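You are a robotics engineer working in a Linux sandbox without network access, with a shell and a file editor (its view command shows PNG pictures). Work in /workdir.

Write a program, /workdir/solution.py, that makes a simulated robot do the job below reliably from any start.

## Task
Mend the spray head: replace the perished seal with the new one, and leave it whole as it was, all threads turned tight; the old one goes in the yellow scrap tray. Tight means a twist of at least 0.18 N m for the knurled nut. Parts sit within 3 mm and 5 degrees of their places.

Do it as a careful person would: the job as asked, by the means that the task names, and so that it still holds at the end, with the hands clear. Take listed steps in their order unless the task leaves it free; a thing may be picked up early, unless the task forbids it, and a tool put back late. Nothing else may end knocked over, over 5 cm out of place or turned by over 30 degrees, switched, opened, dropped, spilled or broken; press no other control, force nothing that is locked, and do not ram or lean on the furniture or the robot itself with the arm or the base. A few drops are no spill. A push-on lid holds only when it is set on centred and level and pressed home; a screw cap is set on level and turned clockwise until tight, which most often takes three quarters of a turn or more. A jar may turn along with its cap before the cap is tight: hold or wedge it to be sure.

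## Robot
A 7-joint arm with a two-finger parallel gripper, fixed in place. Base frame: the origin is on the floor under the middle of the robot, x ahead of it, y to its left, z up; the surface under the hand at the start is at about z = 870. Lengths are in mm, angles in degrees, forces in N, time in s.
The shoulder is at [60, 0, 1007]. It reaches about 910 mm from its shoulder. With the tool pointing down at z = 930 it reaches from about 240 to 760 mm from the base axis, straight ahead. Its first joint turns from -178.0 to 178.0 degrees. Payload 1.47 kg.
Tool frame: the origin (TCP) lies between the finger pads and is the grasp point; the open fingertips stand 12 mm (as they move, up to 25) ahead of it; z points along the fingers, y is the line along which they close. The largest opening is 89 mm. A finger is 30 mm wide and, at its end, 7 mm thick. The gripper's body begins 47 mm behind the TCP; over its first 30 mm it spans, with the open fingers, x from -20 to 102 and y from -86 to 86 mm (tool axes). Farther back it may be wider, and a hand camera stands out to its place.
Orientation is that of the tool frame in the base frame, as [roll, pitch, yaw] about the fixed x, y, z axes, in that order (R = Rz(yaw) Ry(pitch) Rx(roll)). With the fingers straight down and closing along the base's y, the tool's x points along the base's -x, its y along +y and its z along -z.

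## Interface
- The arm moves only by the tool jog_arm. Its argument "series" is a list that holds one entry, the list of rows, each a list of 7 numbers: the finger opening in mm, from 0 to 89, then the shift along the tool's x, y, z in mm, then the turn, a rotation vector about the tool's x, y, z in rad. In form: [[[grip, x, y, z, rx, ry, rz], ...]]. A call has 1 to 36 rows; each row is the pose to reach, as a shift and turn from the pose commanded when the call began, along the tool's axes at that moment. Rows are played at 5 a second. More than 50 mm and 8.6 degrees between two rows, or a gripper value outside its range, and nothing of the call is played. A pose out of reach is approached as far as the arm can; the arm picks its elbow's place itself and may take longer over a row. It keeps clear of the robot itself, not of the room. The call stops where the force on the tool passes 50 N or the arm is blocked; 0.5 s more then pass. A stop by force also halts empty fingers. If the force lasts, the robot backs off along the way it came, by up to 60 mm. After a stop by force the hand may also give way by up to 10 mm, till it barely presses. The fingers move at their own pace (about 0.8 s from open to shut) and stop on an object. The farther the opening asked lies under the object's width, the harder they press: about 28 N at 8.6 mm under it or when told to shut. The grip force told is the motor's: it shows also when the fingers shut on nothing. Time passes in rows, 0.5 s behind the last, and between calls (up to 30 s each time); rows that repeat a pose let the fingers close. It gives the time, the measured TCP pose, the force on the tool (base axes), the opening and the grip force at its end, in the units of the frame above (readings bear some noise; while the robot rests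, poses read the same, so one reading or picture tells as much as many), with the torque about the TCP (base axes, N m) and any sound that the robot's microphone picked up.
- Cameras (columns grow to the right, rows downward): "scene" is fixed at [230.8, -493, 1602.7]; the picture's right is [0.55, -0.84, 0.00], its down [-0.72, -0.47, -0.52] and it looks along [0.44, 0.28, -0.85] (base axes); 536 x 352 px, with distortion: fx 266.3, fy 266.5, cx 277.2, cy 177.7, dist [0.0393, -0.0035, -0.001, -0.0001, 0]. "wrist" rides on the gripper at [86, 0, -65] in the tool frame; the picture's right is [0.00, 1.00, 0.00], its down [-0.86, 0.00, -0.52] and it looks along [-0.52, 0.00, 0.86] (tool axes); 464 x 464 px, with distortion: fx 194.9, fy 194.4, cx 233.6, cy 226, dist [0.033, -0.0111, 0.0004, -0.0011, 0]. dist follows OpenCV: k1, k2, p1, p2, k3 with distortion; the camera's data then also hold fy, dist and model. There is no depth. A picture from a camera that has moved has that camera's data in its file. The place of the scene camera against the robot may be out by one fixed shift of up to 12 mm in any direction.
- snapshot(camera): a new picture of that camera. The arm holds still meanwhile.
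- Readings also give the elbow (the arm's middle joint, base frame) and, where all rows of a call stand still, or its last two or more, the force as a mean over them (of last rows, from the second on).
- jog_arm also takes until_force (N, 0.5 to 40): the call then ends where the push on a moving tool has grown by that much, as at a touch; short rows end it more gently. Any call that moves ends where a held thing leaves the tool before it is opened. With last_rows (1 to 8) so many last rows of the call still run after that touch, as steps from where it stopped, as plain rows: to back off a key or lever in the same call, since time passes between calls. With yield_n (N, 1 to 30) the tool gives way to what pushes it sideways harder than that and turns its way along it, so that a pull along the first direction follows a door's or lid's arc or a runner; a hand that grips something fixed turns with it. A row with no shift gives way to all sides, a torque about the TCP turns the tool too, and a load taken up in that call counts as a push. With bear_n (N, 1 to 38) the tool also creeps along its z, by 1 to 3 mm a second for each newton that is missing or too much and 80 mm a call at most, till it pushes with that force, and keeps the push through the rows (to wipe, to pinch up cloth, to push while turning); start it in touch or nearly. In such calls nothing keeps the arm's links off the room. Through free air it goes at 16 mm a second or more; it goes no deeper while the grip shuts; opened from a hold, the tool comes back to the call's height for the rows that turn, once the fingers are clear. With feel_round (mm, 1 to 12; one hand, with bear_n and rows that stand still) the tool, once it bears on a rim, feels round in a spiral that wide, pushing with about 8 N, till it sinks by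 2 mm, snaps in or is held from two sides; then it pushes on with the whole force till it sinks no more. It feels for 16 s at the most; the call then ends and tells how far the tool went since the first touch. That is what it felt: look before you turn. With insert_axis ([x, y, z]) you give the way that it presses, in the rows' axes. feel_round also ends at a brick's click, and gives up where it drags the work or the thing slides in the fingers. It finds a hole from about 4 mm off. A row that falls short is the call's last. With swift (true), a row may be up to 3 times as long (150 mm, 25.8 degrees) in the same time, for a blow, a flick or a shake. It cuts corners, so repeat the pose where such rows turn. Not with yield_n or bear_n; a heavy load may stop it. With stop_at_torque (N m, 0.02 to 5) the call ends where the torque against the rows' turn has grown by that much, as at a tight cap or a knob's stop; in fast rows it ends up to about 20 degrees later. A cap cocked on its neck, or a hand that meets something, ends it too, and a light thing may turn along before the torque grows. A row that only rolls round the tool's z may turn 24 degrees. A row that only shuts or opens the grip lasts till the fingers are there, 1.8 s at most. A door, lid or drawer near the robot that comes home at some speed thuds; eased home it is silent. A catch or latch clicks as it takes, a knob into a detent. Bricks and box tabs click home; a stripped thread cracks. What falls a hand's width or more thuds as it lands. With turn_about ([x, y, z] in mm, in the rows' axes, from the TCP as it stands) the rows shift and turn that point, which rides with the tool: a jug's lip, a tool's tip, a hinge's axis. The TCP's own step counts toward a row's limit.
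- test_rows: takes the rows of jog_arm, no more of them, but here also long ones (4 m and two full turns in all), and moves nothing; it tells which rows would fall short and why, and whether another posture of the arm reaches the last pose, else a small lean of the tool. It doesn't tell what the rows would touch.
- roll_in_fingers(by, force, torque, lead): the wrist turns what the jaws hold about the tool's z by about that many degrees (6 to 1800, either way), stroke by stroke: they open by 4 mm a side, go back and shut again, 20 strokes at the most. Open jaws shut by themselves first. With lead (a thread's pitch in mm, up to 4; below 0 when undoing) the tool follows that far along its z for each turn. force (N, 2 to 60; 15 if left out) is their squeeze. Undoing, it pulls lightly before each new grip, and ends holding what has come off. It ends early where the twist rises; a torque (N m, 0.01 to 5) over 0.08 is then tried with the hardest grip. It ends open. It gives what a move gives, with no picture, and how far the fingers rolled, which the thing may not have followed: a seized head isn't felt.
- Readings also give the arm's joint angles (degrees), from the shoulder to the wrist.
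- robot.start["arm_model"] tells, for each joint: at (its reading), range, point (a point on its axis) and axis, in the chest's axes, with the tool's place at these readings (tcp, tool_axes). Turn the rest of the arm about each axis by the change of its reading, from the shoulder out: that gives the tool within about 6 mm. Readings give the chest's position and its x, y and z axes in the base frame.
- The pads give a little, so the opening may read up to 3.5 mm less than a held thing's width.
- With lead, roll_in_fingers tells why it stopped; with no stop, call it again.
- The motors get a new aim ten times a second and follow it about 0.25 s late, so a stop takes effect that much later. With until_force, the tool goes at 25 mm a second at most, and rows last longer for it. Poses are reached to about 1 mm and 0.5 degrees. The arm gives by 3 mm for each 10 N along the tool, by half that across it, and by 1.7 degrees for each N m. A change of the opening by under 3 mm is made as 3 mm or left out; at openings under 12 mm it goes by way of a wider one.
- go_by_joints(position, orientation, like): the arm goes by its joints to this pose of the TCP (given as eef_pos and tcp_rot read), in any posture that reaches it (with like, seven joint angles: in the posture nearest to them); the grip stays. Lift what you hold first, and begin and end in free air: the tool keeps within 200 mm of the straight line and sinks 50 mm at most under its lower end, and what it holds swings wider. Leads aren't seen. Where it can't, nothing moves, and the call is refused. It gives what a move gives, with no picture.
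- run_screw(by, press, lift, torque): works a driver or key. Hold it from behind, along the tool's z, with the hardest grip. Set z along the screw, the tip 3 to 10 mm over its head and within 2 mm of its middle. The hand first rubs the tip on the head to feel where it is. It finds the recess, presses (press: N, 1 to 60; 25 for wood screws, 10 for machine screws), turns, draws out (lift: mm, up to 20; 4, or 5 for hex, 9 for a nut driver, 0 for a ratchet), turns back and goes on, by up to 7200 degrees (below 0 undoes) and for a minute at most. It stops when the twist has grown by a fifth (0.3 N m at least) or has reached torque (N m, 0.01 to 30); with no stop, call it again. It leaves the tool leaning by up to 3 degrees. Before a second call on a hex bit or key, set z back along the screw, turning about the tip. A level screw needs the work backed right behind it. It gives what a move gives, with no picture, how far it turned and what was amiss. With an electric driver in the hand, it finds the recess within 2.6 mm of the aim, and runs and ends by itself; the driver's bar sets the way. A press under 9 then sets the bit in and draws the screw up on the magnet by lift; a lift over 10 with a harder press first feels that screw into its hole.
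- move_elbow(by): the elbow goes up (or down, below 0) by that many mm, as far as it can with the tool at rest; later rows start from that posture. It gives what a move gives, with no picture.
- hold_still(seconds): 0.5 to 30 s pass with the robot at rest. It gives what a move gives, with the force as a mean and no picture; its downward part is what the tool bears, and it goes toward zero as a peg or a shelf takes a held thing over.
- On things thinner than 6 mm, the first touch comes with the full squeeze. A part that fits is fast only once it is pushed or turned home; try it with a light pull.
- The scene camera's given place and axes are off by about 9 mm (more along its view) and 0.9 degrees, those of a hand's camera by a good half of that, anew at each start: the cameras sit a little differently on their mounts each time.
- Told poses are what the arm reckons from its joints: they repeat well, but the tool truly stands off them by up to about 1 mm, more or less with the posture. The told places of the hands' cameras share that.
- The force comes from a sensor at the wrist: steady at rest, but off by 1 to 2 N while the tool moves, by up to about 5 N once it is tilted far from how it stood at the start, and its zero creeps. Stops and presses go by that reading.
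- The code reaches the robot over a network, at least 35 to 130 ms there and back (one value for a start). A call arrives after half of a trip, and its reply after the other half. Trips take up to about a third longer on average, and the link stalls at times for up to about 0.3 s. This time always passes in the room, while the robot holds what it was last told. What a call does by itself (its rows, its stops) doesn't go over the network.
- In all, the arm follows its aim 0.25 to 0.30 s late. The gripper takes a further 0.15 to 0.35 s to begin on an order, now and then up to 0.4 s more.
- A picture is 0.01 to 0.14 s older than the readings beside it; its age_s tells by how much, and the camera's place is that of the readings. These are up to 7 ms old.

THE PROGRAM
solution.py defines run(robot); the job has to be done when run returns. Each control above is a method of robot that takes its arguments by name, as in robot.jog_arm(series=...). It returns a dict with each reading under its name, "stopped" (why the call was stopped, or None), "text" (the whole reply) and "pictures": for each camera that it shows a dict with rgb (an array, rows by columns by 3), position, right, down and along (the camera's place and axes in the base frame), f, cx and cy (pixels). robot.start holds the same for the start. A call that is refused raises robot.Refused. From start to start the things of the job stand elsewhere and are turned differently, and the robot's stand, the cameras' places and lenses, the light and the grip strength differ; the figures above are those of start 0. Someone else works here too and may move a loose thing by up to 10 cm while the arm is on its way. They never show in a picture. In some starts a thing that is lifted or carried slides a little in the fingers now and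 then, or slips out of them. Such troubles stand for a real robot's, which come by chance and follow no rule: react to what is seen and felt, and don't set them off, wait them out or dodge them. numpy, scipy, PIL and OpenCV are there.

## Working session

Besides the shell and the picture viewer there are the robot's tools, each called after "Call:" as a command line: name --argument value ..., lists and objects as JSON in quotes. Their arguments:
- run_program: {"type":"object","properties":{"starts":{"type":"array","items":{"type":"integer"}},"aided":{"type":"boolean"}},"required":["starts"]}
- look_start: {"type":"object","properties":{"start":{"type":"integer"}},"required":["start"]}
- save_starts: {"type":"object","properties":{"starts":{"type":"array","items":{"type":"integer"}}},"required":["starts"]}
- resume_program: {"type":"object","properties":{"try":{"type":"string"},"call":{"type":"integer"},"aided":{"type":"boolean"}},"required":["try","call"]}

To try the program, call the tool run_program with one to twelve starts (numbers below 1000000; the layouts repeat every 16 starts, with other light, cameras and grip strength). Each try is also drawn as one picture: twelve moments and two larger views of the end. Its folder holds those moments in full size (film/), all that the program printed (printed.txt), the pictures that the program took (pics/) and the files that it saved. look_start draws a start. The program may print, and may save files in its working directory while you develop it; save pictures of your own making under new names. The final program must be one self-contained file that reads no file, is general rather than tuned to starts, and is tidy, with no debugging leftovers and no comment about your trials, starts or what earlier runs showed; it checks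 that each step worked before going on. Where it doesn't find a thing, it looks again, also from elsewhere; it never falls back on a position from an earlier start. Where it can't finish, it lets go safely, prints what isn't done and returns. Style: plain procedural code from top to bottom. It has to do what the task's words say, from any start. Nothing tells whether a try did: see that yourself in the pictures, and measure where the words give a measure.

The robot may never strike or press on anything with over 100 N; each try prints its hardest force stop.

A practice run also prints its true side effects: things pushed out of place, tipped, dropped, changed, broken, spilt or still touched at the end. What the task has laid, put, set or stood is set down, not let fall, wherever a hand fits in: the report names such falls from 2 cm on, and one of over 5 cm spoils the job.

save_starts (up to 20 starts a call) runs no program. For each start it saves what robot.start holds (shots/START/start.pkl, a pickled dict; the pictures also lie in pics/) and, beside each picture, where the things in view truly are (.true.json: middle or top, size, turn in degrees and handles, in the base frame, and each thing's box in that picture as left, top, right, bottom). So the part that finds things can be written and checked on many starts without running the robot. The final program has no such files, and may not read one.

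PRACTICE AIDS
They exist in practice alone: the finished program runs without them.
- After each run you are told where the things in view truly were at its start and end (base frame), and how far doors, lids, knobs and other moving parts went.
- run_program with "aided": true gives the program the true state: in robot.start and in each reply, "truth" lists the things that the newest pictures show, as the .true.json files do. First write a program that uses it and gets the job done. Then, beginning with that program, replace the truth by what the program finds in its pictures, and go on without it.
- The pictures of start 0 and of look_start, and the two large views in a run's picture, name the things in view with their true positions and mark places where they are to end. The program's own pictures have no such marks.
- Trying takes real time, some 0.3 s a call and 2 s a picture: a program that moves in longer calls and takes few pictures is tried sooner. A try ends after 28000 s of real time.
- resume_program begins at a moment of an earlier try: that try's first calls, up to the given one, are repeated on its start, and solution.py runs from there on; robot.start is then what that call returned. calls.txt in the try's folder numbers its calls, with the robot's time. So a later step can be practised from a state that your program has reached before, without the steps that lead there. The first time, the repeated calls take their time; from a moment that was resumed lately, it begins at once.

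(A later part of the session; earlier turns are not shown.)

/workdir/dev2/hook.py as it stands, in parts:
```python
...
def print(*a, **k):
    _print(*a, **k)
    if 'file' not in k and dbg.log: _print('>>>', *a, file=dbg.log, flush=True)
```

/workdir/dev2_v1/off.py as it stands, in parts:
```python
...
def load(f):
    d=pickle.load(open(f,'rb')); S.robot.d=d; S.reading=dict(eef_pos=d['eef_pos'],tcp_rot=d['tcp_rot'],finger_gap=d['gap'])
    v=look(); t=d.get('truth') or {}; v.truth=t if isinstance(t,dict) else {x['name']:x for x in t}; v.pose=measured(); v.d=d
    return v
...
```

Call:
run_program --starts '[0,7,12,14,3,4,5,6]' --aided true

```text
start 0: the program ran to its end; ended at 1102 s after 533 calls; force stops 0; side effects: none; picture: runs/021_start0/film.png
truly, at the start (base frame, mm): spray head middle [678.0, -150.0, 926.0], turned -137.0 degrees; new seal middle [610.0, -247.0, 891.0], turned -137.0 degrees; spray plate middle [678.0, -150.0, 950.0], turned -137.0 degrees; guard ring middle [678.0, -150.0, 955.0], turned -137.0 degrees; knurled nut middle [678.0, -150.0, 968.0], turned -137.0 degrees; yellow scrap tray top [528.0, -180.0, 882.0], turned 89.0 degrees; steel parts dish middle [318.0, -247.0, 891.0], turned -135.0 degrees; scrap tray middle [528.0, -180.0, 887.0], turned 89.0 degrees; peeler hose tail drawer middle [693.0, -325.0, 1200.0], slid to 0.0 (shut 0.0, open 135.0); peeler table foot drawer middle [566.0, -453.0, 1200.0], slid to 0.0 (shut 0.0, open 135.0); sink hose tail drawer middle [693.0, -325.0, 1285.0], slid to 0.0 (shut 0.0, open 135.0); urn control knob drawer middle [693.0, -325.0, 1115.0], slid to -0.0 (shut 0.0, open 135.0); sink table foot drawer middle [566.0, -453.0, 1285.0], slid to 0.0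 (shut 0.0, open 135.0); urn plug fuse drawer middle [566.0, -453.0, 1115.0], slid to 0.0 (shut 0.0, open 135.0); laundry control knob drawer middle [693.0, -325.0, 1030.0], slid to 0.0 (shut 0.0, open 135.0); table foot middle [526.0, -470.0, 1029.0], turned 105.0 degrees
truly, at the end (base frame, mm): spray head middle [679.0, -150.0, 926.0], turned -138.0 degrees; spray plate middle [679.0, -149.0, 950.0], turned -150.0 degrees; guard ring middle [678.0, -148.0, 955.0], turned -142.0 degrees; knurled nut middle [679.0, -150.0, 968.0], turned -146.0 degrees; perished seal middle [527.0, -181.0, 886.0], turned -176.0 degrees; yellow scrap tray top [529.0, -179.0, 882.0], turned 89.0 degrees; repair board middle [651.0, -161.0, 882.0], turned -137.0 degrees; scrap tray middle [529.0, -179.0, 887.0], turned 89.0 degrees; laundry plug fuse drawer middle [820.0, -198.0, 1030.0], slid to -0.0 (shut 0.0, open 135.0); urn lid knob drawer middle [820.0, -198.0, 1115.0], slid to 0.0 (shut 0.0, open 135.0); laundry control knob drawer middle [693.0, -325.0, 1030.0], slid to 0.0 (shut 0.0, open 135.0); urn control knob drawer middle [693.0, -325.0, 1115.0], slid to -0.0 (shut 0.0, open 135.0); peeler control knob drawer middle [820.0, -198.0, 1200.0], slid to 0.0 (shut 0.0, open 135.0); peeler hose tail drawer middle [693.0, -325.0, 1200.0], slid to 0.0 (shut 0.0, open 135.0); sink sealing ring drawer middle [820.0, -198.0, 1285.0], slid to -0.0 (shut 0.0, open 135.0); laundry sealing ring drawer middle [948.0, -71.0, 1030.0], slid to 0.0 (shut 0.0, open 135.0)
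truly, parts that move: peeler hose tail drawer slides from 0 (shut) to 135 (open) mm: 0 at the start, 0 to 0 on the way, 0 at the end; peeler table foot drawer slides from 0 (shut) to 135 (open) mm: 0 at the start, 0 to 0 on the way, 0 at the end; sink hose tail drawer slides from 0 (shut) to 135 (open) mm: 0 at the start, 0 to 0 on the way, 0 at the end; urn control knob drawer slides from 0 (shut) to 135 (open) mm: -0 at the start, -0 to -0 on the way, -0 at the end; sink table foot drawer slides from 0 (shut) to 135 (open) mm: 0 at the start, 0 to 0 on the way, 0 at the end; urn plug fuse drawer slides from 0 (shut) to 135 (open) mm: 0 at the start, 0 to 0 on the way, 0 at the end; laundry control knob drawer slides from 0 (shut) to 135 (open) mm: 0 at the start, 0 to 0 on the way, 0 at the end; laundry table foot drawer slides from 0 (shut) to 135 (open) mm: 0 at the start, 0 to 0 on the way, 0 at the end
The spray head is mended.
t 1101.7 real 3511 cpu 19

start 7: the program ran to its end; ended at 555 s after 321 calls; force stops 0; side effects: none; picture: runs/021_start7/film.png
truly, at the start (base frame, mm): spray head middle [675.0, -250.0, 926.0], turned -125.0 degrees; new seal middle [602.0, -373.0, 891.0], turned -135.0 degrees; spray plate middle [675.0, -250.0, 950.0], turned -125.0 degrees; guard ring middle [675.0, -250.0, 955.0], turned -125.0 degrees; knurled nut middle [675.0, -250.0, 968.0], turned -125.0 degrees; yellow scrap tray top [521.0, -305.0, 882.0], turned -112.0 degrees; steel parts dish middle [354.0, -424.0, 891.0], turned -135.0 degrees; scrap tray middle [521.0, -305.0, 887.0], turned -112.0 degrees
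truly, at the end (base frame, mm): spray head middle [675.0, -250.0, 926.0], turned -125.0 degrees; spray plate middle [675.0, -250.0, 950.0], turned -132.0 degrees; guard ring middle [675.0, -251.0, 955.0], turned -136.0 degrees; knurled nut middle [675.0, -250.0, 968.0], turned -76.0 degrees; perished seal middle [521.0, -306.0, 886.0], turned -172.0 degrees; yellow scrap tray top [521.0, -305.0, 882.0], turned -112.0 degrees; repair board middle [640.0, -286.0, 882.0], turned -135.0 degrees; laundry plug fuse drawer middle [856.0, -375.0, 1030.0], slid to -0.0 (shut 0.0, open 135.0); scrap tray middle [521.0, -305.0, 887.0], turned -112.0 degrees; urn lid knob drawer middle [856.0, -375.0, 1115.0], slid to 0.0 (shut 0.0, open 135.0); laundry control knob drawer middle [728.0, -502.0, 1030.0], slid to 0.0 (shut 0.0, open 135.0); urn control knob drawer middle [728.0, -502.0, 1115.0], slid to -0.0 (shut 0.0, open 135.0); peeler control knob drawer middle [856.0, -375.0, 1200.0], slid to 0.0 (shut 0.0, open 135.0); peeler hose tail drawer middle [728.0, -502.0, 1200.0], slid to 0.0 (shut 0.0, open 135.0); laundry sealing ring drawer middle [983.0, -248.0, 1030.0], slid to 0.0 (shut 0.0, open 135.0); urn sealing ring drawer middle [983.0, -248.0, 1115.0], slid to 0.0 (shut 0.0, open 135.0)
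truly, parts that move: laundry plug fuse drawer slides from 0 (shut) to 135 (open) mm: -0 at the start, -0 to -0 on the way, -0 at the end; urn lid knob drawer slides from 0 (shut) to 135 (open) mm: 0 at the start, 0 to 0 on the way, 0 at the end; laundry control knob drawer slides from 0 (shut) to 135 (open) mm: 0 at the start, 0 to 0 on the way, 0 at the end; peeler control knob drawer slides from 0 (shut) to 135 (open) mm: 0 at the start, 0 to 0 on the way, 0 at the end; urn control knob drawer slides from 0 (shut) to 135 (open) mm: -0 at the start, -0 to -0 on the way, -0 at the end; laundry sealing ring drawer slides from 0 (shut) to 135 (open) mm: 0 at the start, 0 to 0 on the way, 0 at the end; peeler hose tail drawer slides from 0 (shut) to 135 (open) mm: 0 at the start, 0 to 0 on the way, 0 at the end; urn sealing ring drawer slides from 0 (shut) to 135 (open) mm: 0 at the start, 0 to 0 on the way, 0 at the end
The spray head is mended.
_run(_Spy(robot))
    ~~~~^^^^^^^^^^^^^
  File "solution.py", line 1249, in run
    withdraw()
    ~~~~~~~~^^
  File "solution.py", line 1222, in withdraw
    glide(S.place + 20 * UP - 20 * S.axes[:, 2], pace=5, until_force=8)
    ~~~~~^^^^^^^^^^^^^^^^^^^^^^^^^^^^^^^^^^^^^^^^^^^^^^^^^^^^^^^^^^^^^^
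  File "solution.py", line 508, in glide
    return any(jog(steps[k:k + 22], **options) for k in range(0, count, 22))
  File "solution.py", line 508, in <genexpr>
    return any(jog(steps[k:k + 22], **options) for k in range(0, count, 22))
               ~~~^^^^^^^^^^^^^^^^^^^^^^^^^^^^
  File "solution.py", line 486, in jog
    raise Retry('the arm fell short')
<run_path>.Retry: the arm fell short

t 554.9 real 1612 cpu 17

start 12: the program ran to its end; ended at 350 s after 198 calls; force stops 1, the hardest at 50 N; side effects: none; picture: runs/021_start12/film.png
truly, at the start (base frame, mm): spray head middle [657.0, -130.0, 926.0], turned -136.0 degrees; new seal middle [602.0, -232.0, 891.0], turned -135.0 degrees; spray plate middle [657.0, -130.0, 950.0], turned -136.0 degrees; guard ring middle [657.0, -130.0, 955.0], turned -136.0 degrees; knurled nut middle [657.0, -130.0, 968.0], turned -136.0 degrees; yellow scrap tray top [621.0, -307.0, 879.0], turned 136.0 degrees; plug fuse middle [543.0, -494.0, 1120.0], turned 110.0 degrees; peeler table foot drawer middle [601.0, -488.0, 1200.0], slid to 0.0 (shut 0.0, open 135.0); sink table foot drawer middle [601.0, -488.0, 1285.0], slid to 0.0 (shut 0.0, open 135.0); urn plug fuse drawer middle [601.0, -488.0, 1115.0], slid to 0.0 (shut 0.0, open 135.0); steel parts dish middle [354.0, -283.0, 891.0], turned -135.0 degrees; peeler hose tail drawer middle [728.0, -361.0, 1200.0], slid to 0.0 (shut 0.0, open 135.0); sink hose tail drawer middle [728.0, -361.0, 1285.0], slid to 0.0 (shut 0.0, open 135.0); laundry table foot drawer middle [601.0, -488.0, 1030.0], slid to 0.0 (shut 0.0, open 135.0); urn control knob drawer middle [728.0, -361.0, 1115.0], slid to -0.0 (shut 0.0, open 135.0); peeler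 tap washer drawer middle [474.0, -615.0, 1200.0], slid to 0.0 (shut 0.0, open 135.0)
truly, at the end (base frame, mm): spray head middle [657.0, -129.0, 926.0], turned -136.0 degrees; new seal middle [603.0, -232.0, 891.0], turned -135.0 degrees; swirl disc middle [417.0, -137.0, 874.0], turned -137.0 degrees; spray plate middle [601.0, 47.0, 880.0], turned -135.0 degrees; guard ring middle [489.0, -67.0, 879.0], turned -136.0 degrees; knurled nut middle [559.0, -24.0, 878.0], turned -11.0 degrees; perished seal middle [333.0, -158.0, 874.0], turned -135.0 degrees; yellow scrap tray top [622.0, -308.0, 879.0], turned 135.0 degrees; steel parts dish middle [354.0, -283.0, 891.0], turned -135.0 degrees; repair board middle [640.0, -145.0, 882.0], turned -135.0 degrees
truly, parts that move: peeler table foot drawer slides from 0 (shut) to 135 (open) mm: 0 at the start, 0 to 0 on the way, 0 at the end; sink table foot drawer slides from 0 (shut) to 135 (open) mm: 0 at the start, 0 to 0 on the way, 0 at the end; urn plug fuse drawer slides from 0 (shut) to 135 (open) mm: 0 at the start, 0 to 0 on the way, 0 at the end; peeler hose tail drawer slides from 0 (shut) to 135 (open) mm: 0 at the start, 0 to 0 on the way, 0 at the end; sink hose tail drawer slides from 0 (shut) to 135 (open) mm: 0 at the start, 0 to 0 on the way, 0 at the end; laundry table foot drawer slides from 0 (shut) to 135 (open) mm: 0 at the start, 0 to 0 on the way, 0 at the end; urn control knob drawer slides from 0 (shut) to 135 (open) mm: -0 at the start, -0 to -0 on the way, -0 at the end; peeler tap washer drawer slides from 0 (shut) to 135 (open) mm: 0 at the start, 0 to 0 on the way, 0 at the end
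the hand met something on its way; trying again
the old seal was not caught; trying again
the old seal was not caught; trying again
the old seal was not caught; trying again
the old seal was not caught; trying again
the old seal was not caught; trying again
Not done: the old seal could not be put in its place.
t 349.5 real 924 cpu 19

start 14: the program ran to its end; ended at 623 s after 354 calls; force stops 0; side effects: none; picture: runs/021_start14/film.png
truly, at the start (base frame, mm): spray head middle [644.0, -16.0, 926.0], turned -134.0 degrees; new seal middle [532.0, -161.0, 891.0], turned -135.0 degrees; spray plate middle [644.0, -16.0, 950.0], turned -134.0 degrees; guard ring middle [644.0, -16.0, 955.0], turned -134.0 degrees; knurled nut middle [644.0, -16.0, 968.0], turned -134.0 degrees; yellow scrap tray top [502.0, -66.0, 882.0], turned 128.0 degrees; scrap tray middle [502.0, -66.0, 887.0], turned 128.0 degrees
truly, at the end (base frame, mm): spray head middle [643.0, -16.0, 926.0], turned -134.0 degrees; spray plate middle [644.0, -16.0, 950.0], turned -136.0 degrees; guard ring middle [643.0, -17.0, 955.0], turned -139.0 degrees; knurled nut middle [643.0, -16.0, 968.0], turned -123.0 degrees; perished seal middle [502.0, -69.0, 886.0], turned -142.0 degrees; yellow scrap tray top [502.0, -67.0, 882.0], turned 128.0 degrees; scrap tray middle [502.0, -67.0, 887.0], turned 128.0 degrees; repair board middle [569.0, -74.0, 882.0], turned -135.0 degrees; laundry plug fuse drawer middle [785.0, -163.0, 1030.0], slid to -0.0 (shut 0.0, open 135.0); urn lid knob drawer middle [785.0, -163.0, 1115.0], slid to 0.0 (shut 0.0, open 135.0); peeler control knob drawer middle [785.0, -163.0, 1200.0], slid to 0.0 (shut 0.0, open 135.0); laundry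 sealing ring drawer middle [912.0, -35.0, 1030.0], slid to 0.0 (shut 0.0, open 135.0); urn sealing ring drawer middle [912.0, -35.0, 1115.0], slid to 0.0 (shut 0.0, open 135.0); laundry control knob drawer middle [658.0, -290.0, 1030.0], slid to 0.0 (shut 0.0, open 135.0); spray head leaflet middle [846.0, 274.0, 1003.0], turned -133.0 degrees; sink sealing ring drawer middle [785.0, -163.0, 1285.0], slid to -0.0 (shut 0.0, open 135.0)
truly, parts that move: peeler table foot drawer slides from 0 (shut) to 135 (open) mm: 0 at the start, 0 to 0 on the way, 0 at the end; peeler hose tail drawer slides from 0 (shut) to 135 (open) mm: 0 at the start, 0 to 0 on the way, 0 at the end; urn plug fuse drawer slides from 0 (shut) to 135 (open) mm: 0 at the start, 0 to 0 on the way, 0 at the end; urn control knob drawer slides from 0 (shut) to 135 (open) mm: -0 at the start, -0 to -0 on the way, -0 at the end; sink table foot drawer slides from 0 (shut) to 135 (open) mm: 0 at the start, 0 to 0 on the way, 0 at the end; sink hose tail drawer slides from 0 (shut) to 135 (open) mm: 0 at the start, 0 to 0 on the way, 0 at the end; laundry table foot drawer slides from 0 (shut) to 135 (open) mm: 0 at the start, 0 to 0 on the way, 0 at the end; laundry control knob drawer slides from 0 (shut) to 135 (open) mm: 0 at the start, 0 to 0 on the way, 0 at the end
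The spray head is mended.
t 623.3 real 1710 cpu 18

start 3: the program ran to its end; ended at 555 s after 323 calls; force stops 0; side effects: none; picture: runs/021_start3/film.png
truly, at the start (base frame, mm): spray head middle [510.0, -359.0, 926.0], turned -141.0 degrees; new seal middle [426.0, -479.0, 891.0], turned -135.0 degrees; spray plate middle [510.0, -359.0, 950.0], turned -141.0 degrees; guard ring middle [510.0, -359.0, 955.0], turned -141.0 degrees; knurled nut middle [510.0, -359.0, 968.0], turned -141.0 degrees; yellow scrap tray top [346.0, -509.0, 882.0], turned -135.0 degrees
truly, at the end (base frame, mm): spray head middle [510.0, -361.0, 926.0], turned -141.0 degrees; spray plate middle [510.0, -360.0, 950.0], turned -151.0 degrees; guard ring middle [510.0, -360.0, 955.0], turned -151.0 degrees; knurled nut middle [510.0, -361.0, 968.0], turned -172.0 degrees; perished seal middle [346.0, -511.0, 886.0], turned 158.0 degrees; yellow scrap tray top [347.0, -510.0, 882.0], turned -135.0 degrees; repair board middle [464.0, -393.0, 882.0], turned -135.0 degrees; scrap tray middle [347.0, -510.0, 887.0], turned -135.0 degrees; laundry plug fuse drawer middle [679.0, -481.0, 1030.0], slid to -0.0 (shut 0.0, open 135.0); urn lid knob drawer middle [679.0, -481.0, 1115.0], slid to 0.0 (shut 0.0, open 135.0); peeler control knob drawer middle [679.0, -481.0, 1200.0], slid to 0.0 (shut 0.0, open 135.0); laundry control knob drawer middle [552.0, -608.0, 1030.0], slid to 0.0 (shut 0.0, open 135.0); urn control knob drawer middle [552.0, -608.0, 1115.0], slid to -0.0 (shut 0.0, open 135.0); peeler hose tail drawer middle [552.0, -608.0, 1200.0], slid to 0.0 (shut 0.0, open 135.0); laundry sealing ring drawer middle [806.0, -354.0, 1030.0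], slid to 0.0 (shut 0.0, open 135.0); urn sealing ring drawer middle [806.0, -354.0, 1115.0], slid to 0.0 (shut 0.0, open 135.0)
truly, parts that move: laundry plug fuse drawer slides from 0 (shut) to 135 (open) mm: -0 at the start, -0 to -0 on the way, -0 at the end; urn lid knob drawer slides from 0 (shut) to 135 (open) mm: 0 at the start, 0 to 0 on the way, 0 at the end; laundry control knob drawer slides from 0 (shut) to 135 (open) mm: 0 at the start, 0 to 0 on the way, 0 at the end; urn control knob drawer slides from 0 (shut) to 135 (open) mm: -0 at the start, -0 to -0 on the way, -0 at the end; peeler control knob drawer slides from 0 (shut) to 135 (open) mm: 0 at the start, 0 to 0 on the way, 0 at the end; peeler hose tail drawer slides from 0 (shut) to 135 (open) mm: 0 at the start, 0 to 0 on the way, 0 at the end; laundry sealing ring drawer slides from 0 (shut) to 135 (open) mm: 0 at the start, 0 to 0 on the way, 0 at the end; urn sealing ring drawer slides from 0 (shut) to 135 (open) mm: 0 at the start, 0 to 0 on the way, 0 at the end
The spray head is mended.
t 555.3 real 1498 cpu 18

start 4: the program ran to its end; ended at 562 s after 322 calls; force stops 0; side effects: none; picture: runs/021_start4/film.png
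truly, at the start (base frame, mm): spray head middle [644.0, -148.0, 926.0], turned -121.0 degrees; new seal middle [567.0, -267.0, 891.0], turned -135.0 degrees; spray plate middle [644.0, -148.0, 950.0], turned -121.0 degrees; guard ring middle [644.0, -148.0, 955.0], turned -121.0 degrees; knurled nut middle [644.0, -148.0, 968.0], turned -121.0 degrees; yellow scrap tray top [488.0, -297.0, 882.0], turned -135.0 degrees; repair board middle [605.0, -180.0, 882.0], turned -135.0 degrees
truly, at the end (base frame, mm): spray head middle [643.0, -147.0, 926.0], turned -122.0 degrees; spray plate middle [643.0, -147.0, 950.0], turned -130.0 degrees; guard ring middle [643.0, -147.0, 955.0], turned -128.0 degrees; knurled nut middle [643.0, -147.0, 968.0], turned -68.0 degrees; perished seal middle [485.0, -298.0, 886.0], turned 171.0 degrees; yellow scrap tray top [487.0, -297.0, 882.0], turned -135.0 degrees; repair board middle [604.0, -180.0, 882.0], turned -135.0 degrees; scrap tray middle [487.0, -297.0, 887.0], turned -135.0 degrees; laundry plug fuse drawer middle [820.0, -269.0, 1030.0], slid to -0.0 (shut 0.0, open 135.0); urn lid knob drawer middle [820.0, -269.0, 1115.0], slid to 0.0 (shut 0.0, open 135.0); laundry control knob drawer middle [693.0, -396.0, 1030.0], slid to 0.0 (shut 0.0, open 135.0); peeler control knob drawer middle [820.0, -269.0, 1200.0], slid to 0.0 (shut 0.0, open 135.0); urn control knob drawer middle [693.0, -396.0, 1115.0], slid to -0.0 (shut 0.0, open 135.0); peeler hose tail drawer middle [693.0, -396.0, 1200.0], slid to 0.0 (shut 0.0, open 135.0); laundry sealing ring drawer middle [948.0, -141.0, 1030.0], slid to 0.0 (shut 0.0, open 135.0); steel parts dish middle [318.0, -318.0, 891.0], turned -135.0 degrees
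truly, parts that move: peeler table foot drawer slides from 0 (shut) to 135 (open) mm: 0 at the start, 0 to 0 on the way, 0 at the end; urn plug fuse drawer slides from 0 (shut) to 135 (open) mm: 0 at the start, 0 to 0 on the way, 0 at the end; peeler hose tail drawer slides from 0 (shut) to 135 (open) mm: 0 at the start, 0 to 0 on the way, 0 at the end; urn control knob drawer slides from 0 (shut) to 135 (open) mm: -0 at the start, -0 to -0 on the way, -0 at the end; laundry plug fuse drawer slides from 0 (shut) to 135 (open) mm: -0 at the start, -0 to -0 on the way, -0 at the end; urn lid knob drawer slides from 0 (shut) to 135 (open) mm: 0 at the start, 0 to 0 on the way, 0 at the end; laundry control knob drawer slides from 0 (shut) to 135 (open) mm: 0 at the start, 0 to 0 on the way, 0 at the end; peeler control knob drawer slides from 0 (shut) to 135 (open) mm: 0 at the start, 0 to 0 on the way, 0 at the end
The spray head is mended.
t 562.0 real 1485 cpu 16

start 5: the program ran to its end; ended at 588 s after 343 calls; force stops 0; side effects: none; picture: runs/021_start5/film.png
truly, at the start (base frame, mm): spray head middle [432.0, -441.0, 926.0], turned -133.0 degrees; new seal middle [355.0, -550.0, 891.0], turned -135.0 degrees; spray plate middle [432.0, -441.0, 950.0], turned -133.0 degrees; guard ring middle [432.0, -441.0, 955.0], turned -133.0 degrees; knurled nut middle [433.0, -441.0, 968.0], turned -133.0 degrees; yellow scrap tray top [276.0, -580.0, 882.0], turned -135.0 degrees; spray head leaflet middle [659.0, -119.0, 1003.0], turned -138.0 degrees
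truly, at the end (base frame, mm): spray head middle [432.0, -441.0, 926.0], turned -134.0 degrees; spray plate middle [433.0, -441.0, 950.0], turned -144.0 degrees; guard ring middle [432.0, -441.0, 955.0], turned -138.0 degrees; knurled nut middle [432.0, -441.0, 968.0], turned -86.0 degrees; perished seal middle [276.0, -577.0, 886.0], turned -74.0 degrees; yellow scrap tray top [276.0, -579.0, 882.0], turned -135.0 degrees; repair board middle [392.0, -463.0, 882.0], turned -135.0 degrees; scrap tray middle [276.0, -579.0, 887.0], turned -135.0 degrees; laundry plug fuse drawer middle [608.0, -552.0, 1030.0], slid to -0.0 (shut 0.0, open 135.0); urn lid knob drawer middle [608.0, -552.0, 1115.0], slid to 0.0 (shut 0.0, open 135.0); laundry control knob drawer middle [481.0, -679.0, 1030.0], slid to 0.0 (shut 0.0, open 135.0); urn control knob drawer middle [481.0, -679.0, 1115.0], slid to -0.0 (shut 0.0, open 135.0); peeler control knob drawer middle [608.0, -552.0, 1200.0], slid to 0.0 (shut 0.0, open 135.0); peeler hose tail drawer middle [481.0, -679.0, 1200.0], slid to 0.0 (shut 0.0, open 135.0); steel parts dish middle [106.0, -601.0, 891.0], turned -135.0 degrees; laundry sealing ring drawer middle [735.0, -424.0, 1030.0], slid to 0.0 (shut 0.0, open 135.0)
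truly, parts that move: peeler control knob drawer slides from 0 (shut) to 135 (open) mm: 0 at the start, 0 to 0 on the way, 0 at the end; laundry plug fuse drawer slides from 0 (shut) to 135 (open) mm: -0 at the start, -0 to -0 on the way, -0 at the end; urn lid knob drawer slides from 0 (shut) to 135 (open) mm: 0 at the start, 0 to 0 on the way, 0 at the end; laundry control knob drawer slides from 0 (shut) to 135 (open) mm: 0 at the start, 0 to 0 on the way, 0 at the end; urn control knob drawer slides from 0 (shut) to 135 (open) mm: -0 at the start, -0 to -0 on the way, -0 at the end; peeler hose tail drawer slides from 0 (shut) to 135 (open) mm: 0 at the start, 0 to 0 on the way, 0 at the end; laundry sealing ring drawer slides from 0 (shut) to 135 (open) mm: 0 at the start, 0 to 0 on the way, 0 at the end; urn sealing ring drawer slides from 0 (shut) to 135 (open) mm: 0 at the start, 0 to 0 on the way, 0 at the end
The spray head is mended.
t 588.4 real 1647 cpu 24

start 6: the program ran to its end; ended at 562 s after 330 calls; force stops 0; side effects: none; picture: runs/021_start6/film.png
truly, at the start (base frame, mm): spray head middle [555.0, -202.0, 926.0], turned -135.0 degrees; new seal middle [532.0, -303.0, 891.0], turned -135.0 degrees; spray plate middle [555.0, -202.0, 950.0], turned -135.0 degrees; guard ring middle [555.0, -202.0, 955.0], turned -135.0 degrees; knurled nut middle [555.0, -202.0, 968.0], turned -135.0 degrees; yellow scrap tray top [453.0, -332.0, 882.0], turned -135.0 degrees; plug fuse middle [506.0, -535.0, 1120.0], turned 97.0 degrees; peeler table foot drawer middle [530.0, -559.0, 1200.0], slid to 0.0 (shut 0.0, open 135.0); sink table foot drawer middle [530.0, -559.0, 1285.0], slid to 0.0 (shut 0.0, open 135.0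); urn plug fuse drawer middle [530.0, -559.0, 1115.0], slid to 0.0 (shut 0.0, open 135.0); steel parts dish middle [283.0, -354.0, 891.0], turned -135.0 degrees; peeler hose tail drawer middle [658.0, -431.0, 1200.0], slid to 0.0 (shut 0.0, open 135.0); scrap tray middle [453.0, -332.0, 887.0], turned -135.0 degrees; sink hose tail drawer middle [658.0, -431.0, 1285.0], slid to 0.0 (shut 0.0, open 135.0); urn control knob drawer middle [658.0, -431.0, 1115.0], slid to -0.0 (shut 0.0, open 135.0); laundry table foot drawer middle [530.0, -559.0, 1030.0], slid to 0.0 (shut 0.0, open 135.0)
truly, at the end (base frame, mm): spray head middle [555.0, -202.0, 926.0], turned -135.0 degrees; spray plate middle [555.0, -201.0, 950.0], turned -135.0 degrees; guard ring middle [554.0, -202.0, 955.0], turned -145.0 degrees; knurled nut middle [555.0, -202.0, 968.0], turned -84.0 degrees; perished seal middle [450.0, -333.0, 886.0], turned 154.0 degrees; yellow scrap tray top [453.0, -333.0, 882.0], turned -135.0 degrees; repair board middle [569.0, -216.0, 882.0], turned -135.0 degrees; scrap tray middle [453.0, -333.0, 887.0], turned -135.0 degrees; steel parts dish middle [283.0, -354.0, 891.0], turned -135.0 degrees; laundry control knob drawer middle [658.0, -431.0, 1030.0], slid to 0.0 (shut 0.0, open 135.0); laundry plug fuse drawer middle [785.0, -304.0, 1030.0], slid to -0.0 (shut 0.0, open 135.0); urn control knob drawer middle [658.0, -431.0, 1115.0], slid to -0.0 (shut 0.0, open 135.0); urn lid knob drawer middle [785.0, -304.0, 1115.0], slid to 0.0 (shut 0.0, open 135.0); peeler hose tail drawer middle [658.0, -431.0, 1200.0], slid to 0.0 (shut 0.0, open 135.0); peeler control knob drawer middle [785.0, -304.0, 1200.0], slid to 0.0 (shut 0.0, open 135.0); sink hose tail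 drawer middle [658.0, -431.0, 1285.0], slid to 0.0 (shut 0.0, open 135.0)
truly, parts that move: peeler table foot drawer slides from 0 (shut) to 135 (open) mm: 0 at the start, 0 to 0 on the way, 0 at the end; sink table foot drawer slides from 0 (shut) to 135 (open) mm: 0 at the start, 0 to 0 on the way, 0 at the end; urn plug fuse drawer slides from 0 (shut) to 135 (open) mm: 0 at the start, 0 to 0 on the way, 0 at the end; peeler hose tail drawer slides from 0 (shut) to 135 (open) mm: 0 at the start, 0 to 0 on the way, 0 at the end; sink hose tail drawer slides from 0 (shut) to 135 (open) mm: 0 at the start, 0 to 0 on the way, 0 at the end; urn control knob drawer slides from 0 (shut) to 135 (open) mm: -0 at the start, -0 to -0 on the way, -0 at the end; laundry table foot drawer slides from 0 (shut) to 135 (open) mm: 0 at the start, 0 to 0 on the way, 0 at the end; laundry control knob drawer slides from 0 (shut) to 135 (open) mm: 0 at the start, 0 to 0 on the way, 0 at the end
The spray head is mended.
t 561.9 real 1446 cpu 21
```

```bash
cd /workdir
grep -n "=====" runs/021_start12/log.txt; sed -n '/===== old seal/,$p' runs/021_start12/log.txt | cut -c1-230 | head -70; grep -E "^cabinet" runs/021_start12/log.txt
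```

```text
1:===== survey after call 0
35:===== calibrate after call 13
74:===== unscrew after call 29
124:===== nut park after call 75
150:===== ring park after call 90
176:===== plate park after call 106
202:===== disc park after call 122
230:===== old seal scrap after call 138
===== old seal scrap after call 138
stance [494.0, 33.0] room 11.08
travel 3 needed 8.58 has 9.28
  #139 270.4 3 g45  [417.5, -137.9, 1022.7] e [-0.3 -0.5  0.1] [-0.1 -0.  -0.1] F [0.4, -0.5, -0.3] T 0.0 g 44.0 0.2 J [-26, -18, 4, 126, 2, 72, -156]  
  #140 273.3 7 g45  [652.6, -123.2, 1022.0] e [-0.4 -0.7 -0.6] [0.1 0.3 0. ] F [0.5, 0.1, 0.2] T -0.05 g 44.0 0.0 J [-20, 8, 14, 108, -34, 43, -119]  
  #141 275.0 1 g45  [654.0, -122.7, 1009.1] e [ 1.  -0.2 -0.9] [ 0.2  0.3 -0. ] F [0.4, -0.1, 0.0] T -0.04 g 44.0 0.1 J [-20, 9, 14, 109, -35, 42, -118]  
#142 pic 23
head 0.7 0.79 [ 0.15  0.43 32.  ] -0.05
  #143 277.8 10 g45 u4 [653.4, -122.4, 969.8] e [ 0.2 -0.3 -0.2] [ 0.2  0.3 -0. ] F [0.6, -0.2, 0.3] T -0.04 g 44.0 0.0 J [-19, 11, 13, 112, -40, 37, -113]  
  #144 279.8 1 g31  [653.0, -122.7, 969.8] e [-0.2 -0.5 -0.1] [-0.2 -0.1  0.2] F [0.4, -0.2, 0.2] T -0.05 g 34.0 8.0 J [-19, 11, 13, 112, -40, 36, -113]  
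  #145 282.2 9 g31 u5 [653.1, -121.9, 1009.8] e [-0.1  0.5 -0.2] [-0.2 -0.   0.2] F [0.6, -0.2, 0.0] T -0.04 g 34.0 7.9 J [-19, 9, 14, 110, -35, 41, -117]  
travel 3 needed 5.43 has 6.13
  #146 283.1 1 g31  [653.1, -122.0, 1022.8] e [-0.   0.2  0.2] [-0.2 -0.   0.2] F [0.5, -0.2, 0.0] T -0.05 g 34.0 7.6 J [-19, 8, 14, 108, -34, 42, -119]  
  #147 284.8 5 g31  [597.9, -277.6, 1022.3] e [ 0.1 -0.5 -0.3] [ 0.  -0.2 -0.3] F [0.8, 0.0, -0.3] T -0.07 g 34.0 7.3 J [-31, 5, 6, 114, -23, 32, -142]  
  #148 286.2 3 g31  [619.3, -298.0, 932.0] e [0.4 0.4 0.2] [ 0.2 -0.  -0.2] F [0.8, -0.2, 0.0] T -0.06 g 34.0 8.0 J [-34, 17, 7, 113, -35, 22, -132]  
#149 pic 24
      TRUE perished seal (624.0, -304.0, 906.0, -136.0, 1)
tray 0.35 [ 2.   -6.58  0.  ]
travel 0 needed 9.3 has 11.02
  #150 288.0 4 g31  [575.2, -254.2, 1032.3] e [ 0.2  0.3 -0.3] [ 0.  -0.2 -0.2] F [0.4, -0.3, -0.4] T -0.02 g 34.0 7.9 J [-41, 13, 17, 93, -7, 67, -162]  
#151 pic 25
      TRUE perished seal (572.0, -252.0, 1007.0, -130.0, 25)
spot tray 0.64 [ 624.16 -309.04  896.58]
travel 0 needed -19.79 has -19.09
  #152 289.8 4 g31  [614.3, -297.1, 956.4] e [-0.3  0.2 -0.3] [ 0.1  0.5 -0.1] F [-1.0, 0.5, -0.2] T -0.05 g 34.0 8.3 J [-39, 27, 15, 86, -10, 62, -157] stopped in row 4: the force on the tool passed its limit at 50 N (the  {'stop
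>>> the hand met something on its way; trying again
travel 0 needed -5.58 has -4.88
  #153 292.3 9 g31  [335.4, -166.1, 935.1] e [ 0.1 -0.1  1.9] [ 0.1  0.3 -0. ] F [0.4, -0.2, -0.1] T -0.03 g 34.0 8.4 J [-40, -34, 9, 155, 4, 52, -169]  {'stops so far': '1, the hardest at 50 N'}
#154 pic 26
      TRUE perished seal (332.0, -164.0, 909.0, -134.0, 25)
held old seal 0.34 0.32 [-5.42  1.96  0.73] free 0.29 [-1.89  2.1  -4.34] [-10.56  -1.58]
  #155 295.1 8 g31 u3 [334.7, -166.4, 907.2] e [-0.6 -0.4 -0. ] [-0.2  0.3 -0.1] F [0.5, -0.2, 0.4] T -0.01 g 34.0 7.8 J [-36, -31, 6, 158, 2, 46, -167] stopped in row 8: the force on the tool changed by as much as was aske {'stop
parked off 6.04
  #156 296.4 1 g42  [334.7, -166.4, 907.2] e [-0.4 -0.3 -0. ] [-0.1  0.2  0. ] F [0.7, -0.2, 0.3] T -0.01 g 41.4 0.1 J [-36, -31, 6, 158, 2, 46, -167]  {'stops so far': '1, the hardest at 50 N'}
  #157 297.7 3 g42  [335.0, -166.3, 939.4] e [-0.  -0.1  0.2] [ 0.1 -0.1 -0.1] F [0.6, -0.2, 0.0] T -0.01 g 41.4 0.0 J [-36, -35, 6, 155, 2, 52, -167]  {'stops so far': '1, the hardest at 50 N'}
#158 pic 27
      TRUE perished seal (329.0, -162.0, 874.0, -135.0, 0)
part old seal 0.8 0.29 [-5.18  6.57  0.  ]
stance [495.0, 33.0] room 7.47
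travel 0 needed 9.3 has 22.96
  #159 300.8 4 g45  [322.3, -152.2, 932.2] e [-0.1  0.5  0.2] [ 0.  -0.2  0.1] F [0.7, -0.4, -0.2] T -0.04 g 45.5 0.1 J [9, -70, -36, 174, -66, 56, -117]  {'stops so far': '1, the hardest at 50 N'}
#160 pic 28
part old seal 0.71 0.04 [-5.24  5.35  0.  ]
travel 0 needed 9.3 has 33.37
  #161 302.5 4 g70  [300.2, -130.2, 1032.6] e [ 0.2 -0.1  0. ] [ 0.2 -0.1 -0.4] F [0.4, -0.1, -0.1] T -0.01 g 70.3 0.0 J [23, -60, -31, 145, -32, 86, -132]  {'stops so far': '1, the hardest at 50 N'}
#162 pic 29
part old seal 0.76 1.0 [-0.53  0.68  0.  ]
stance [495.0, 30.0] room 5.18
travel 0 needed 9.3 has 37.97
  #163 305.2 4 g45  [326.2, -155.2, 931.0] e [ 0.1  0.5 -1. ] [-0.1  0.6  0.2] F [0.4, -0.2, 0.0] T -0.02 g 45.5 0.0 J [11, -65, -38, 170, -62, 56, -118]  {'stops so far': '1, the hardest at 50 N'}
#164 pic 30
part old seal 0.83 0.8 [-0.3  -0.35  0.  ]
  #165 307.6 8 g45 u4 [326.1, -155.9, 899.9] e [ 0.3  0.2 -0.1] [ 0.2 -0.   0.1] F [0.7, -0.1, 0.2] T -0.04 g 45.5 0.0 J [9, -61, -43, 173, -70, 50, -115]  {'stops so far': '1, the hardest at 50 N'}
  #166 308.9 1 g31  [326.0, -155.8, 900.2] e [0.1 0.2 0.2] [0.2 0.  0.1] F [0.4, -0.2, 1.1] T -0.04 g 31.8 3.7 J [9, -61, -43, 173, -70, 50, -115]  {'stops so far': '1, the hardest at 50 N'}
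  #167 310.4 1 g45  [326.0, -155.8, 900.2] e [0.1 0.2 0.2] [ 0.1 -0.  -0. ] F [0.5, -0.2, 0.2] T -0.03 g 44.8 0.0 J [9, -61, -43, 173, -70, 50, -115]  {'stops so far': '1, the hardest at 50 N'}
  #168 311.6 3 g45  [325.6, -155.7, 932.0] e [-0.4  0.2  0. ] [0.2 0.  0.1] F [0.7, -0.1, -0.2] T -0.05 g 44.8 0.0 J [10, -66, -37, 171, -63, 56, -119]  {'stops so far': '1, the hardest at 50 N'}
>>> the old seal was not caught; trying again
stance [495.0, 30.0] room 5.18
travel 0 needed 9.3 has 28.57
  #169 312.9 1 g45  [325.6, -155.9, 931.8] e [-0.2  0.2 -0.2] [ 0.2  0.  -0. ] F [0.7, -0.2, -0.1] T -0.04 g 44.8 0.0 J [10, -66, -37, 171, -63, 56, -119]  {'stops so far': '1, the hardest at 50 N'}
#170 pic 31
part old seal 0.83 0.69 [0.73 1.08 0.  ]
  #171 313.9 1 g45  [326.5, -155.9, 931.6] e [-0.1 -0.9 -0.3] [ 0.2 -0.  -0. ] F [0.6, -0.2, -0.2] T -0.03 g 44.8 0.1 J [11, -65, -37, 170, -63, 56, -118]  {'stops so far': '1, the hardest at 50 N'}
  #172 316.2 8 g45 u4 [326.8, -155.0, 899.7] e [ 0.2 -0.  -0.3] [-0.4 -0.2 -0.2] F [0.6, -0.2, 0.0] T -0.03 g 44.8 0.0 J [9, -62, -43, 174, -71, 49, -115]  {'stops so far': '1, the hardest at 50 N'}
  #173 317.5 1 g31  [326.7, -155.0, 900.1] e [ 0.1 -0.   0.2] [-0.2 -0.2 -0.1] F [0.2, -0.1, 1.1] T -0.04 g 31.8 3.0 J [9, -62, -43, 174, -71, 49, -115]  {'stops so far': '1, the hardest at 50 N'}
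  #174 318.7 1 g45  [326.7, -155.0, 900.0] e [ 0. -0.  0.] [-0.1 -0.1 -0.1] F [0.7, -0.3, 0.2] T -0.03 g 44.8 0.0 J [9, -62, -43, 174, -71, 49, -115]  {'stops so far': '1, the hardest at 50 N'}
  #175 320.0 3 g45  [326.8, -155.4, 932.1] e [ 0.1 -0.4  0.1] [ 0.2  0.  -0. ] F [0.5, -0.4, -0.1] T -0.02 g 44.8 0.0 J [11, -65, -37, 170, -63, 56, -118]  {'stops so far': '1, the hardest at 50 N'}
>>> the old seal was not caught; trying again
stance [496.0, 30.0] room 5.18
travel 0 needed 9.3 has 28.61
cabinet 134.61 27.69 head n 106.0 seal n 70.34
cabinet 134.83 33.15 head n 110.0 seal n 73.21
cabinet 134.85 33.62 head n 108.0 seal n 71.22
```

View /workdir/runs/021_start12/film.png

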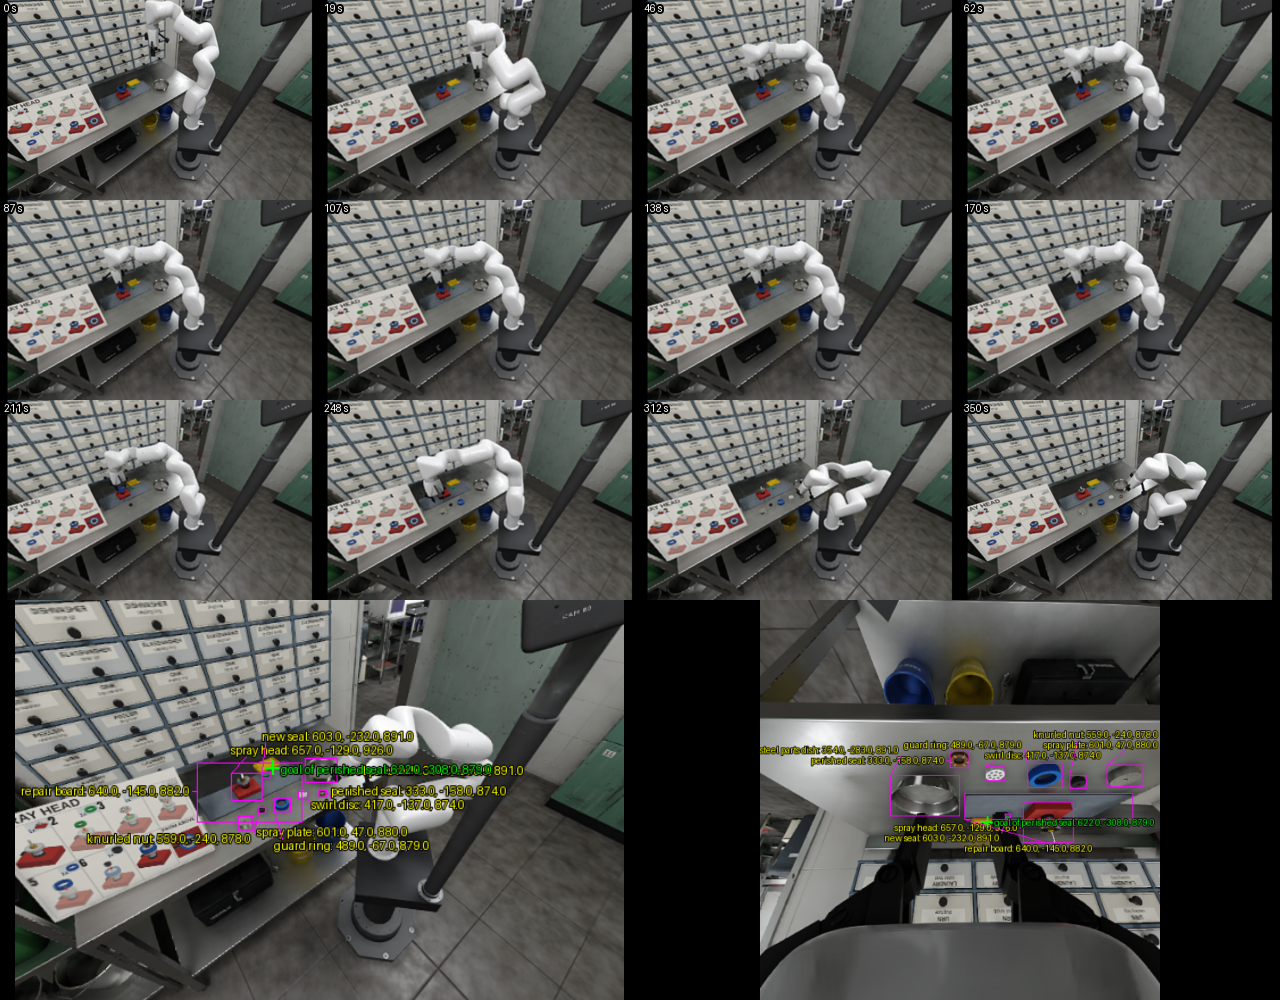

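```bash
cd /workdir; cat dev2/off.py; cat dev/v.py; python3 - <<'E'
import pickle,glob,json
d=pickle.load(open('runs/021_start12/x_24.pkl','rb'))
for t in d['truth']:
    if 'tray' in t['name'] or 'board' in t['name']: print(t)
print(d['mount'], d['table'])
import os
for s in range(16):
    for f in glob.glob(f'shots/{s}/pics/*scene*.true.json'):
        j=json.load(open(f))
        L=j if isinstance(j,list) else j.get('things',j)
        for t in L:
            if 'tray' in t['name'] or 'board' in t['name']: print(s,t['name'],{k:v for k,v in t.items() if k not in('name','box')})
E
```

```text
import pickle,time,glob,sys
exec(open('/workdir/dev2/a_head.py').read()); exec(open('/workdir/dev2/b_vision.py').read())
np.set_printoptions(suppress=True,precision=2,linewidth=200)
dbg=SimpleNamespace()
def keep(p): pass
def measured(): return np.array(S.reading['eef_pos'],float),Rotation.from_euler('xyz',S.reading['tcp_rot'],degrees=True).as_matrix()
class FR:
    def snapshot(s,camera): return {'pictures':{'wrist':s.d}}
S.robot=FR(); S.mount=np.zeros(6); S.table=870.
def load(f):
    d=pickle.load(open(f,'rb')); S.robot.d=d; S.reading=dict(eef_pos=d['eef_pos'],tcp_rot=d['tcp_rot'],finger_gap=d['gap'])
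    v=look(); t=d.get('truth') or {}; v.truth=t if isinstance(t,dict) else {x['name']:x for x in t}; v.pose=measured(); v.d=d
    return v
def draw(v,items,sc=2,crop=None):
    im=cv2.resize(np.ascontiguousarray(v.rgb),None,fx=sc,fy=sc,interpolation=cv2.INTER_CUBIC)
    m=cv2.resize((v.maps['open']>0).astype(np.uint8),None,fx=sc,fy=sc); im[cv2.morphologyEx(m,cv2.MORPH_GRADIENT,np.ones((2,2)))>0]=(0,255,255)
    for name,top,ax in items:
        for u in project(v,outline(v,name,top,ax)[0]): cv2.circle(im,tuple(np.rint((u+.5)*sc-.5).astype(int).tolist()),1,(255,0,255),-1)
    if crop: im=im[crop[1]*sc:crop[3]*sc,crop[0]*sc:crop[2]*sc]
    return im
def sheet(ims,cols,out='a'):
    ims=list(ims)
    while len(ims)%cols: ims.append(ims[0]*0)
    cv2.imwrite(f'/workdir/view/{out}.png',np.vstack([np.hstack(ims[i:i+cols]) for i in range(0,len(ims),cols)])[...,::-1])
import sys,pickle,cv2,numpy as np,glob
# v.py out rundir scale cols name[:x0,y0,x1,y1]...
out,d,sc,cols=sys.argv[1],sys.argv[2],float(sys.argv[3]),int(sys.argv[4])
ims=[]
for a in sys.argv[5:]:
    n,*c=a.split(':')
    f=glob.glob(f'{d}/**/x_{n}.pkl',recursive=True)
    im=pickle.load(open(f[0],'rb'))['rgb'] if f else cv2.imread(glob.glob(f'{d}/**/{n}*.png',recursive=True)[0])[...,::-1]
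    if c: x0,y0,x1,y1=map(int,c[0].split(',')); im=im[y0:y1,x0:x1]
    im=cv2.resize(np.ascontiguousarray(im),None,fx=sc,fy=sc,interpolation=cv2.INTER_CUBIC); cv2.putText(im,n,(3,16),0,0.55,(255,0,255),1); ims.append(im)
H=max(i.shape[0] for i in ims);W=max(i.shape[1] for i in ims)
ims=[np.pad(i,((0,H-i.shape[0]),(0,W-i.shape[1]),(0,0))) for i in ims]
while len(ims)%cols: ims.append(ims[0]*0)
cv2.imwrite(f'view/{out}.png',np.vstack([np.hstack(ims[i:i+cols]) for i in range(0,len(ims),cols)])[...,::-1])
{'name': 'yellow scrap tray', 'top': [622.0, -308.0, 879.0], 'size': [66.0, 100.0], 'yaw': 135.0}
{'name': 'scrap tray', 'centre': [622.0, -308.0, 884.0], 'size': [75.0, 110.0, 18.0], 'yaw': 135.0, 'tilt': 7, 'foot_top_z': [870.0, 897.0]}
{'name': 'repair board', 'centre': [640.0, -145.0, 882.0], 'size': [420.0, 150.0, 24.0], 'yaw': -135.0, 'tilt': 0, 'foot_top_z': [870.0, 894.0]}
[ 1.11709577  5.03577306 -6.21112658  0.29894465  0.13909067  0.54747364] 870.5815445701036
0 yellow scrap tray {'top': [528.0, -180.0, 882.0], 'size': [66.0, 100.0], 'yaw': 89.0}
0 scrap tray {'centre': [528.0, -180.0, 887.0], 'size': [75.0, 110.0, 18.0], 'yaw': 89.0, 'tilt': 0, 'foot_top_z': [878.0, 896.0]}
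1 yellow scrap tray {'top': [488.0, -297.0, 882.0], 'size': [66.0, 100.0], 'yaw': -135.0}
1 repair board {'centre': [605.0, -180.0, 882.0], 'size': [420.0, 150.0, 24.0], 'yaw': -135.0, 'tilt': 0, 'foot_top_z': [870.0, 894.0]}
1 scrap tray {'centre': [488.0, -297.0, 887.0], 'size': [75.0, 110.0, 18.0], 'yaw': -135.0, 'tilt': 0, 'foot_top_z': [878.0, 896.0]}
2 yellow scrap tray {'top': [555.0, -165.0, 882.0], 'size': [66.0, 100.0], 'yaw': -90.0}
2 scrap tray {'centre': [555.0, -165.0, 887.0], 'size': [75.0, 110.0, 18.0], 'yaw': -90.0, 'tilt': 0, 'foot_top_z': [878.0, 896.0]}
2 repair board {'centre': [555.0, 0.0, 882.0], 'size': [420.0, 150.0, 24.0], 'yaw': -90.0, 'tilt': 0, 'foot_top_z': [870.0, 894.0]}
3 yellow scrap tray {'top': [346.0, -509.0, 882.0], 'size': [66.0, 100.0], 'yaw': -135.0}
4 yellow scrap tray {'top': [488.0, -297.0, 882.0], 'size': [66.0, 100.0], 'yaw': -135.0}
4 repair board {'centre': [605.0, -180.0, 882.0], 'size': [420.0, 150.0, 24.0], 'yaw': -135.0, 'tilt': 0, 'foot_top_z': [870.0, 894.0]}
5 yellow scrap tray {'top': [276.0, -580.0, 882.0], 'size': [66.0, 100.0], 'yaw': -135.0}
6 yellow scrap tray {'top': [453.0, -332.0, 882.0], 'size': [66.0, 100.0], 'yaw': -135.0}
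6 scrap tray {'centre': [453.0, -332.0, 887.0], 'size': [75.0, 110.0, 18.0], 'yaw': -135.0, 'tilt': 0, 'foot_top_z': [878.0, 896.0]}
7 yellow scrap tray {'top': [521.0, -305.0, 882.0], 'size': [66.0, 100.0], 'yaw': -112.0}
7 scrap tray {'centre': [521.0, -305.0, 887.0], 'size': [75.0, 110.0, 18.0], 'yaw': -112.0, 'tilt': 0, 'foot_top_z': [878.0, 896.0]}
8 yellow scrap tray {'top': [415.0, -203.0, 882.0], 'size': [66.0, 100.0], 'yaw': 89.0}
8 scrap tray {'centre': [415.0, -203.0, 887.0], 'size': [75.0, 110.0, 18.0], 'yaw': 89.0, 'tilt': 0, 'foot_top_z': [878.0, 896.0]}
9 yellow scrap tray {'top': [496.0, -154.0, 882.0], 'size': [66.0, 100.0], 'yaw': 148.0}
9 scrap tray {'centre': [496.0, -154.0, 887.0], 'size': [75.0, 110.0, 18.0], 'yaw': 148.0, 'tilt': 0, 'foot_top_z': [878.0, 896.0]}
9 repair board {'centre': [605.0, -110.0, 882.0], 'size': [420.0, 150.0, 24.0], 'yaw': -135.0, 'tilt': 0, 'foot_top_z': [870.0, 894.0]}
10 yellow scrap tray {'top': [488.0, -226.0, 882.0], 'size': [66.0, 100.0], 'yaw': -135.0}
10 scrap tray {'centre': [488.0, -226.0, 887.0], 'size': [75.0, 110.0, 18.0], 'yaw': -135.0, 'tilt': 0, 'foot_top_z': [878.0, 896.0]}
10 repair board {'centre': [605.0, -110.0, 882.0], 'size': [420.0, 150.0, 24.0], 'yaw': -135.0, 'tilt': 0, 'foot_top_z': [870.0, 894.0]}
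11 yellow scrap tray {'top': [555.0, -165.0, 882.0], 'size': [66.0, 100.0], 'yaw': -90.0}
11 scrap tray {'centre': [555.0, -165.0, 887.0], 'size': [75.0, 110.0, 18.0], 'yaw': -90.0, 'tilt': 0, 'foot_top_z': [878.0, 896.0]}
12 yellow scrap tray {'top': [621.0, -307.0, 879.0], 'size': [66.0, 100.0], 'yaw': 136.0}
13 yellow scrap tray {'top': [488.0, -368.0, 882.0], 'size': [66.0, 100.0], 'yaw': -135.0}
14 yellow scrap tray {'top': [502.0, -66.0, 882.0], 'size': [66.0, 100.0], 'yaw': 128.0}
14 scrap tray {'centre': [502.0, -66.0, 887.0], 'size': [75.0, 110.0, 18.0], 'yaw': 128.0, 'tilt': 0, 'foot_top_z': [878.0, 896.0]}
15 yellow scrap tray {'top': [382.0, -332.0, 882.0], 'size': [66.0, 100.0], 'yaw': -135.0}
15 repair board {'centre': [499.0, -216.0, 882.0], 'size': [420.0, 150.0, 24.0], 'yaw': -135.0, 'tilt': 0, 'foot_top_z': [870.0, 894.0]}
15 scrap tray {'centre': [382.0, -332.0, 887.0], 'size': [75.0, 110.0, 18.0], 'yaw': -135.0, 'tilt': 0, 'foot_top_z': [878.0, 896.0]}
```

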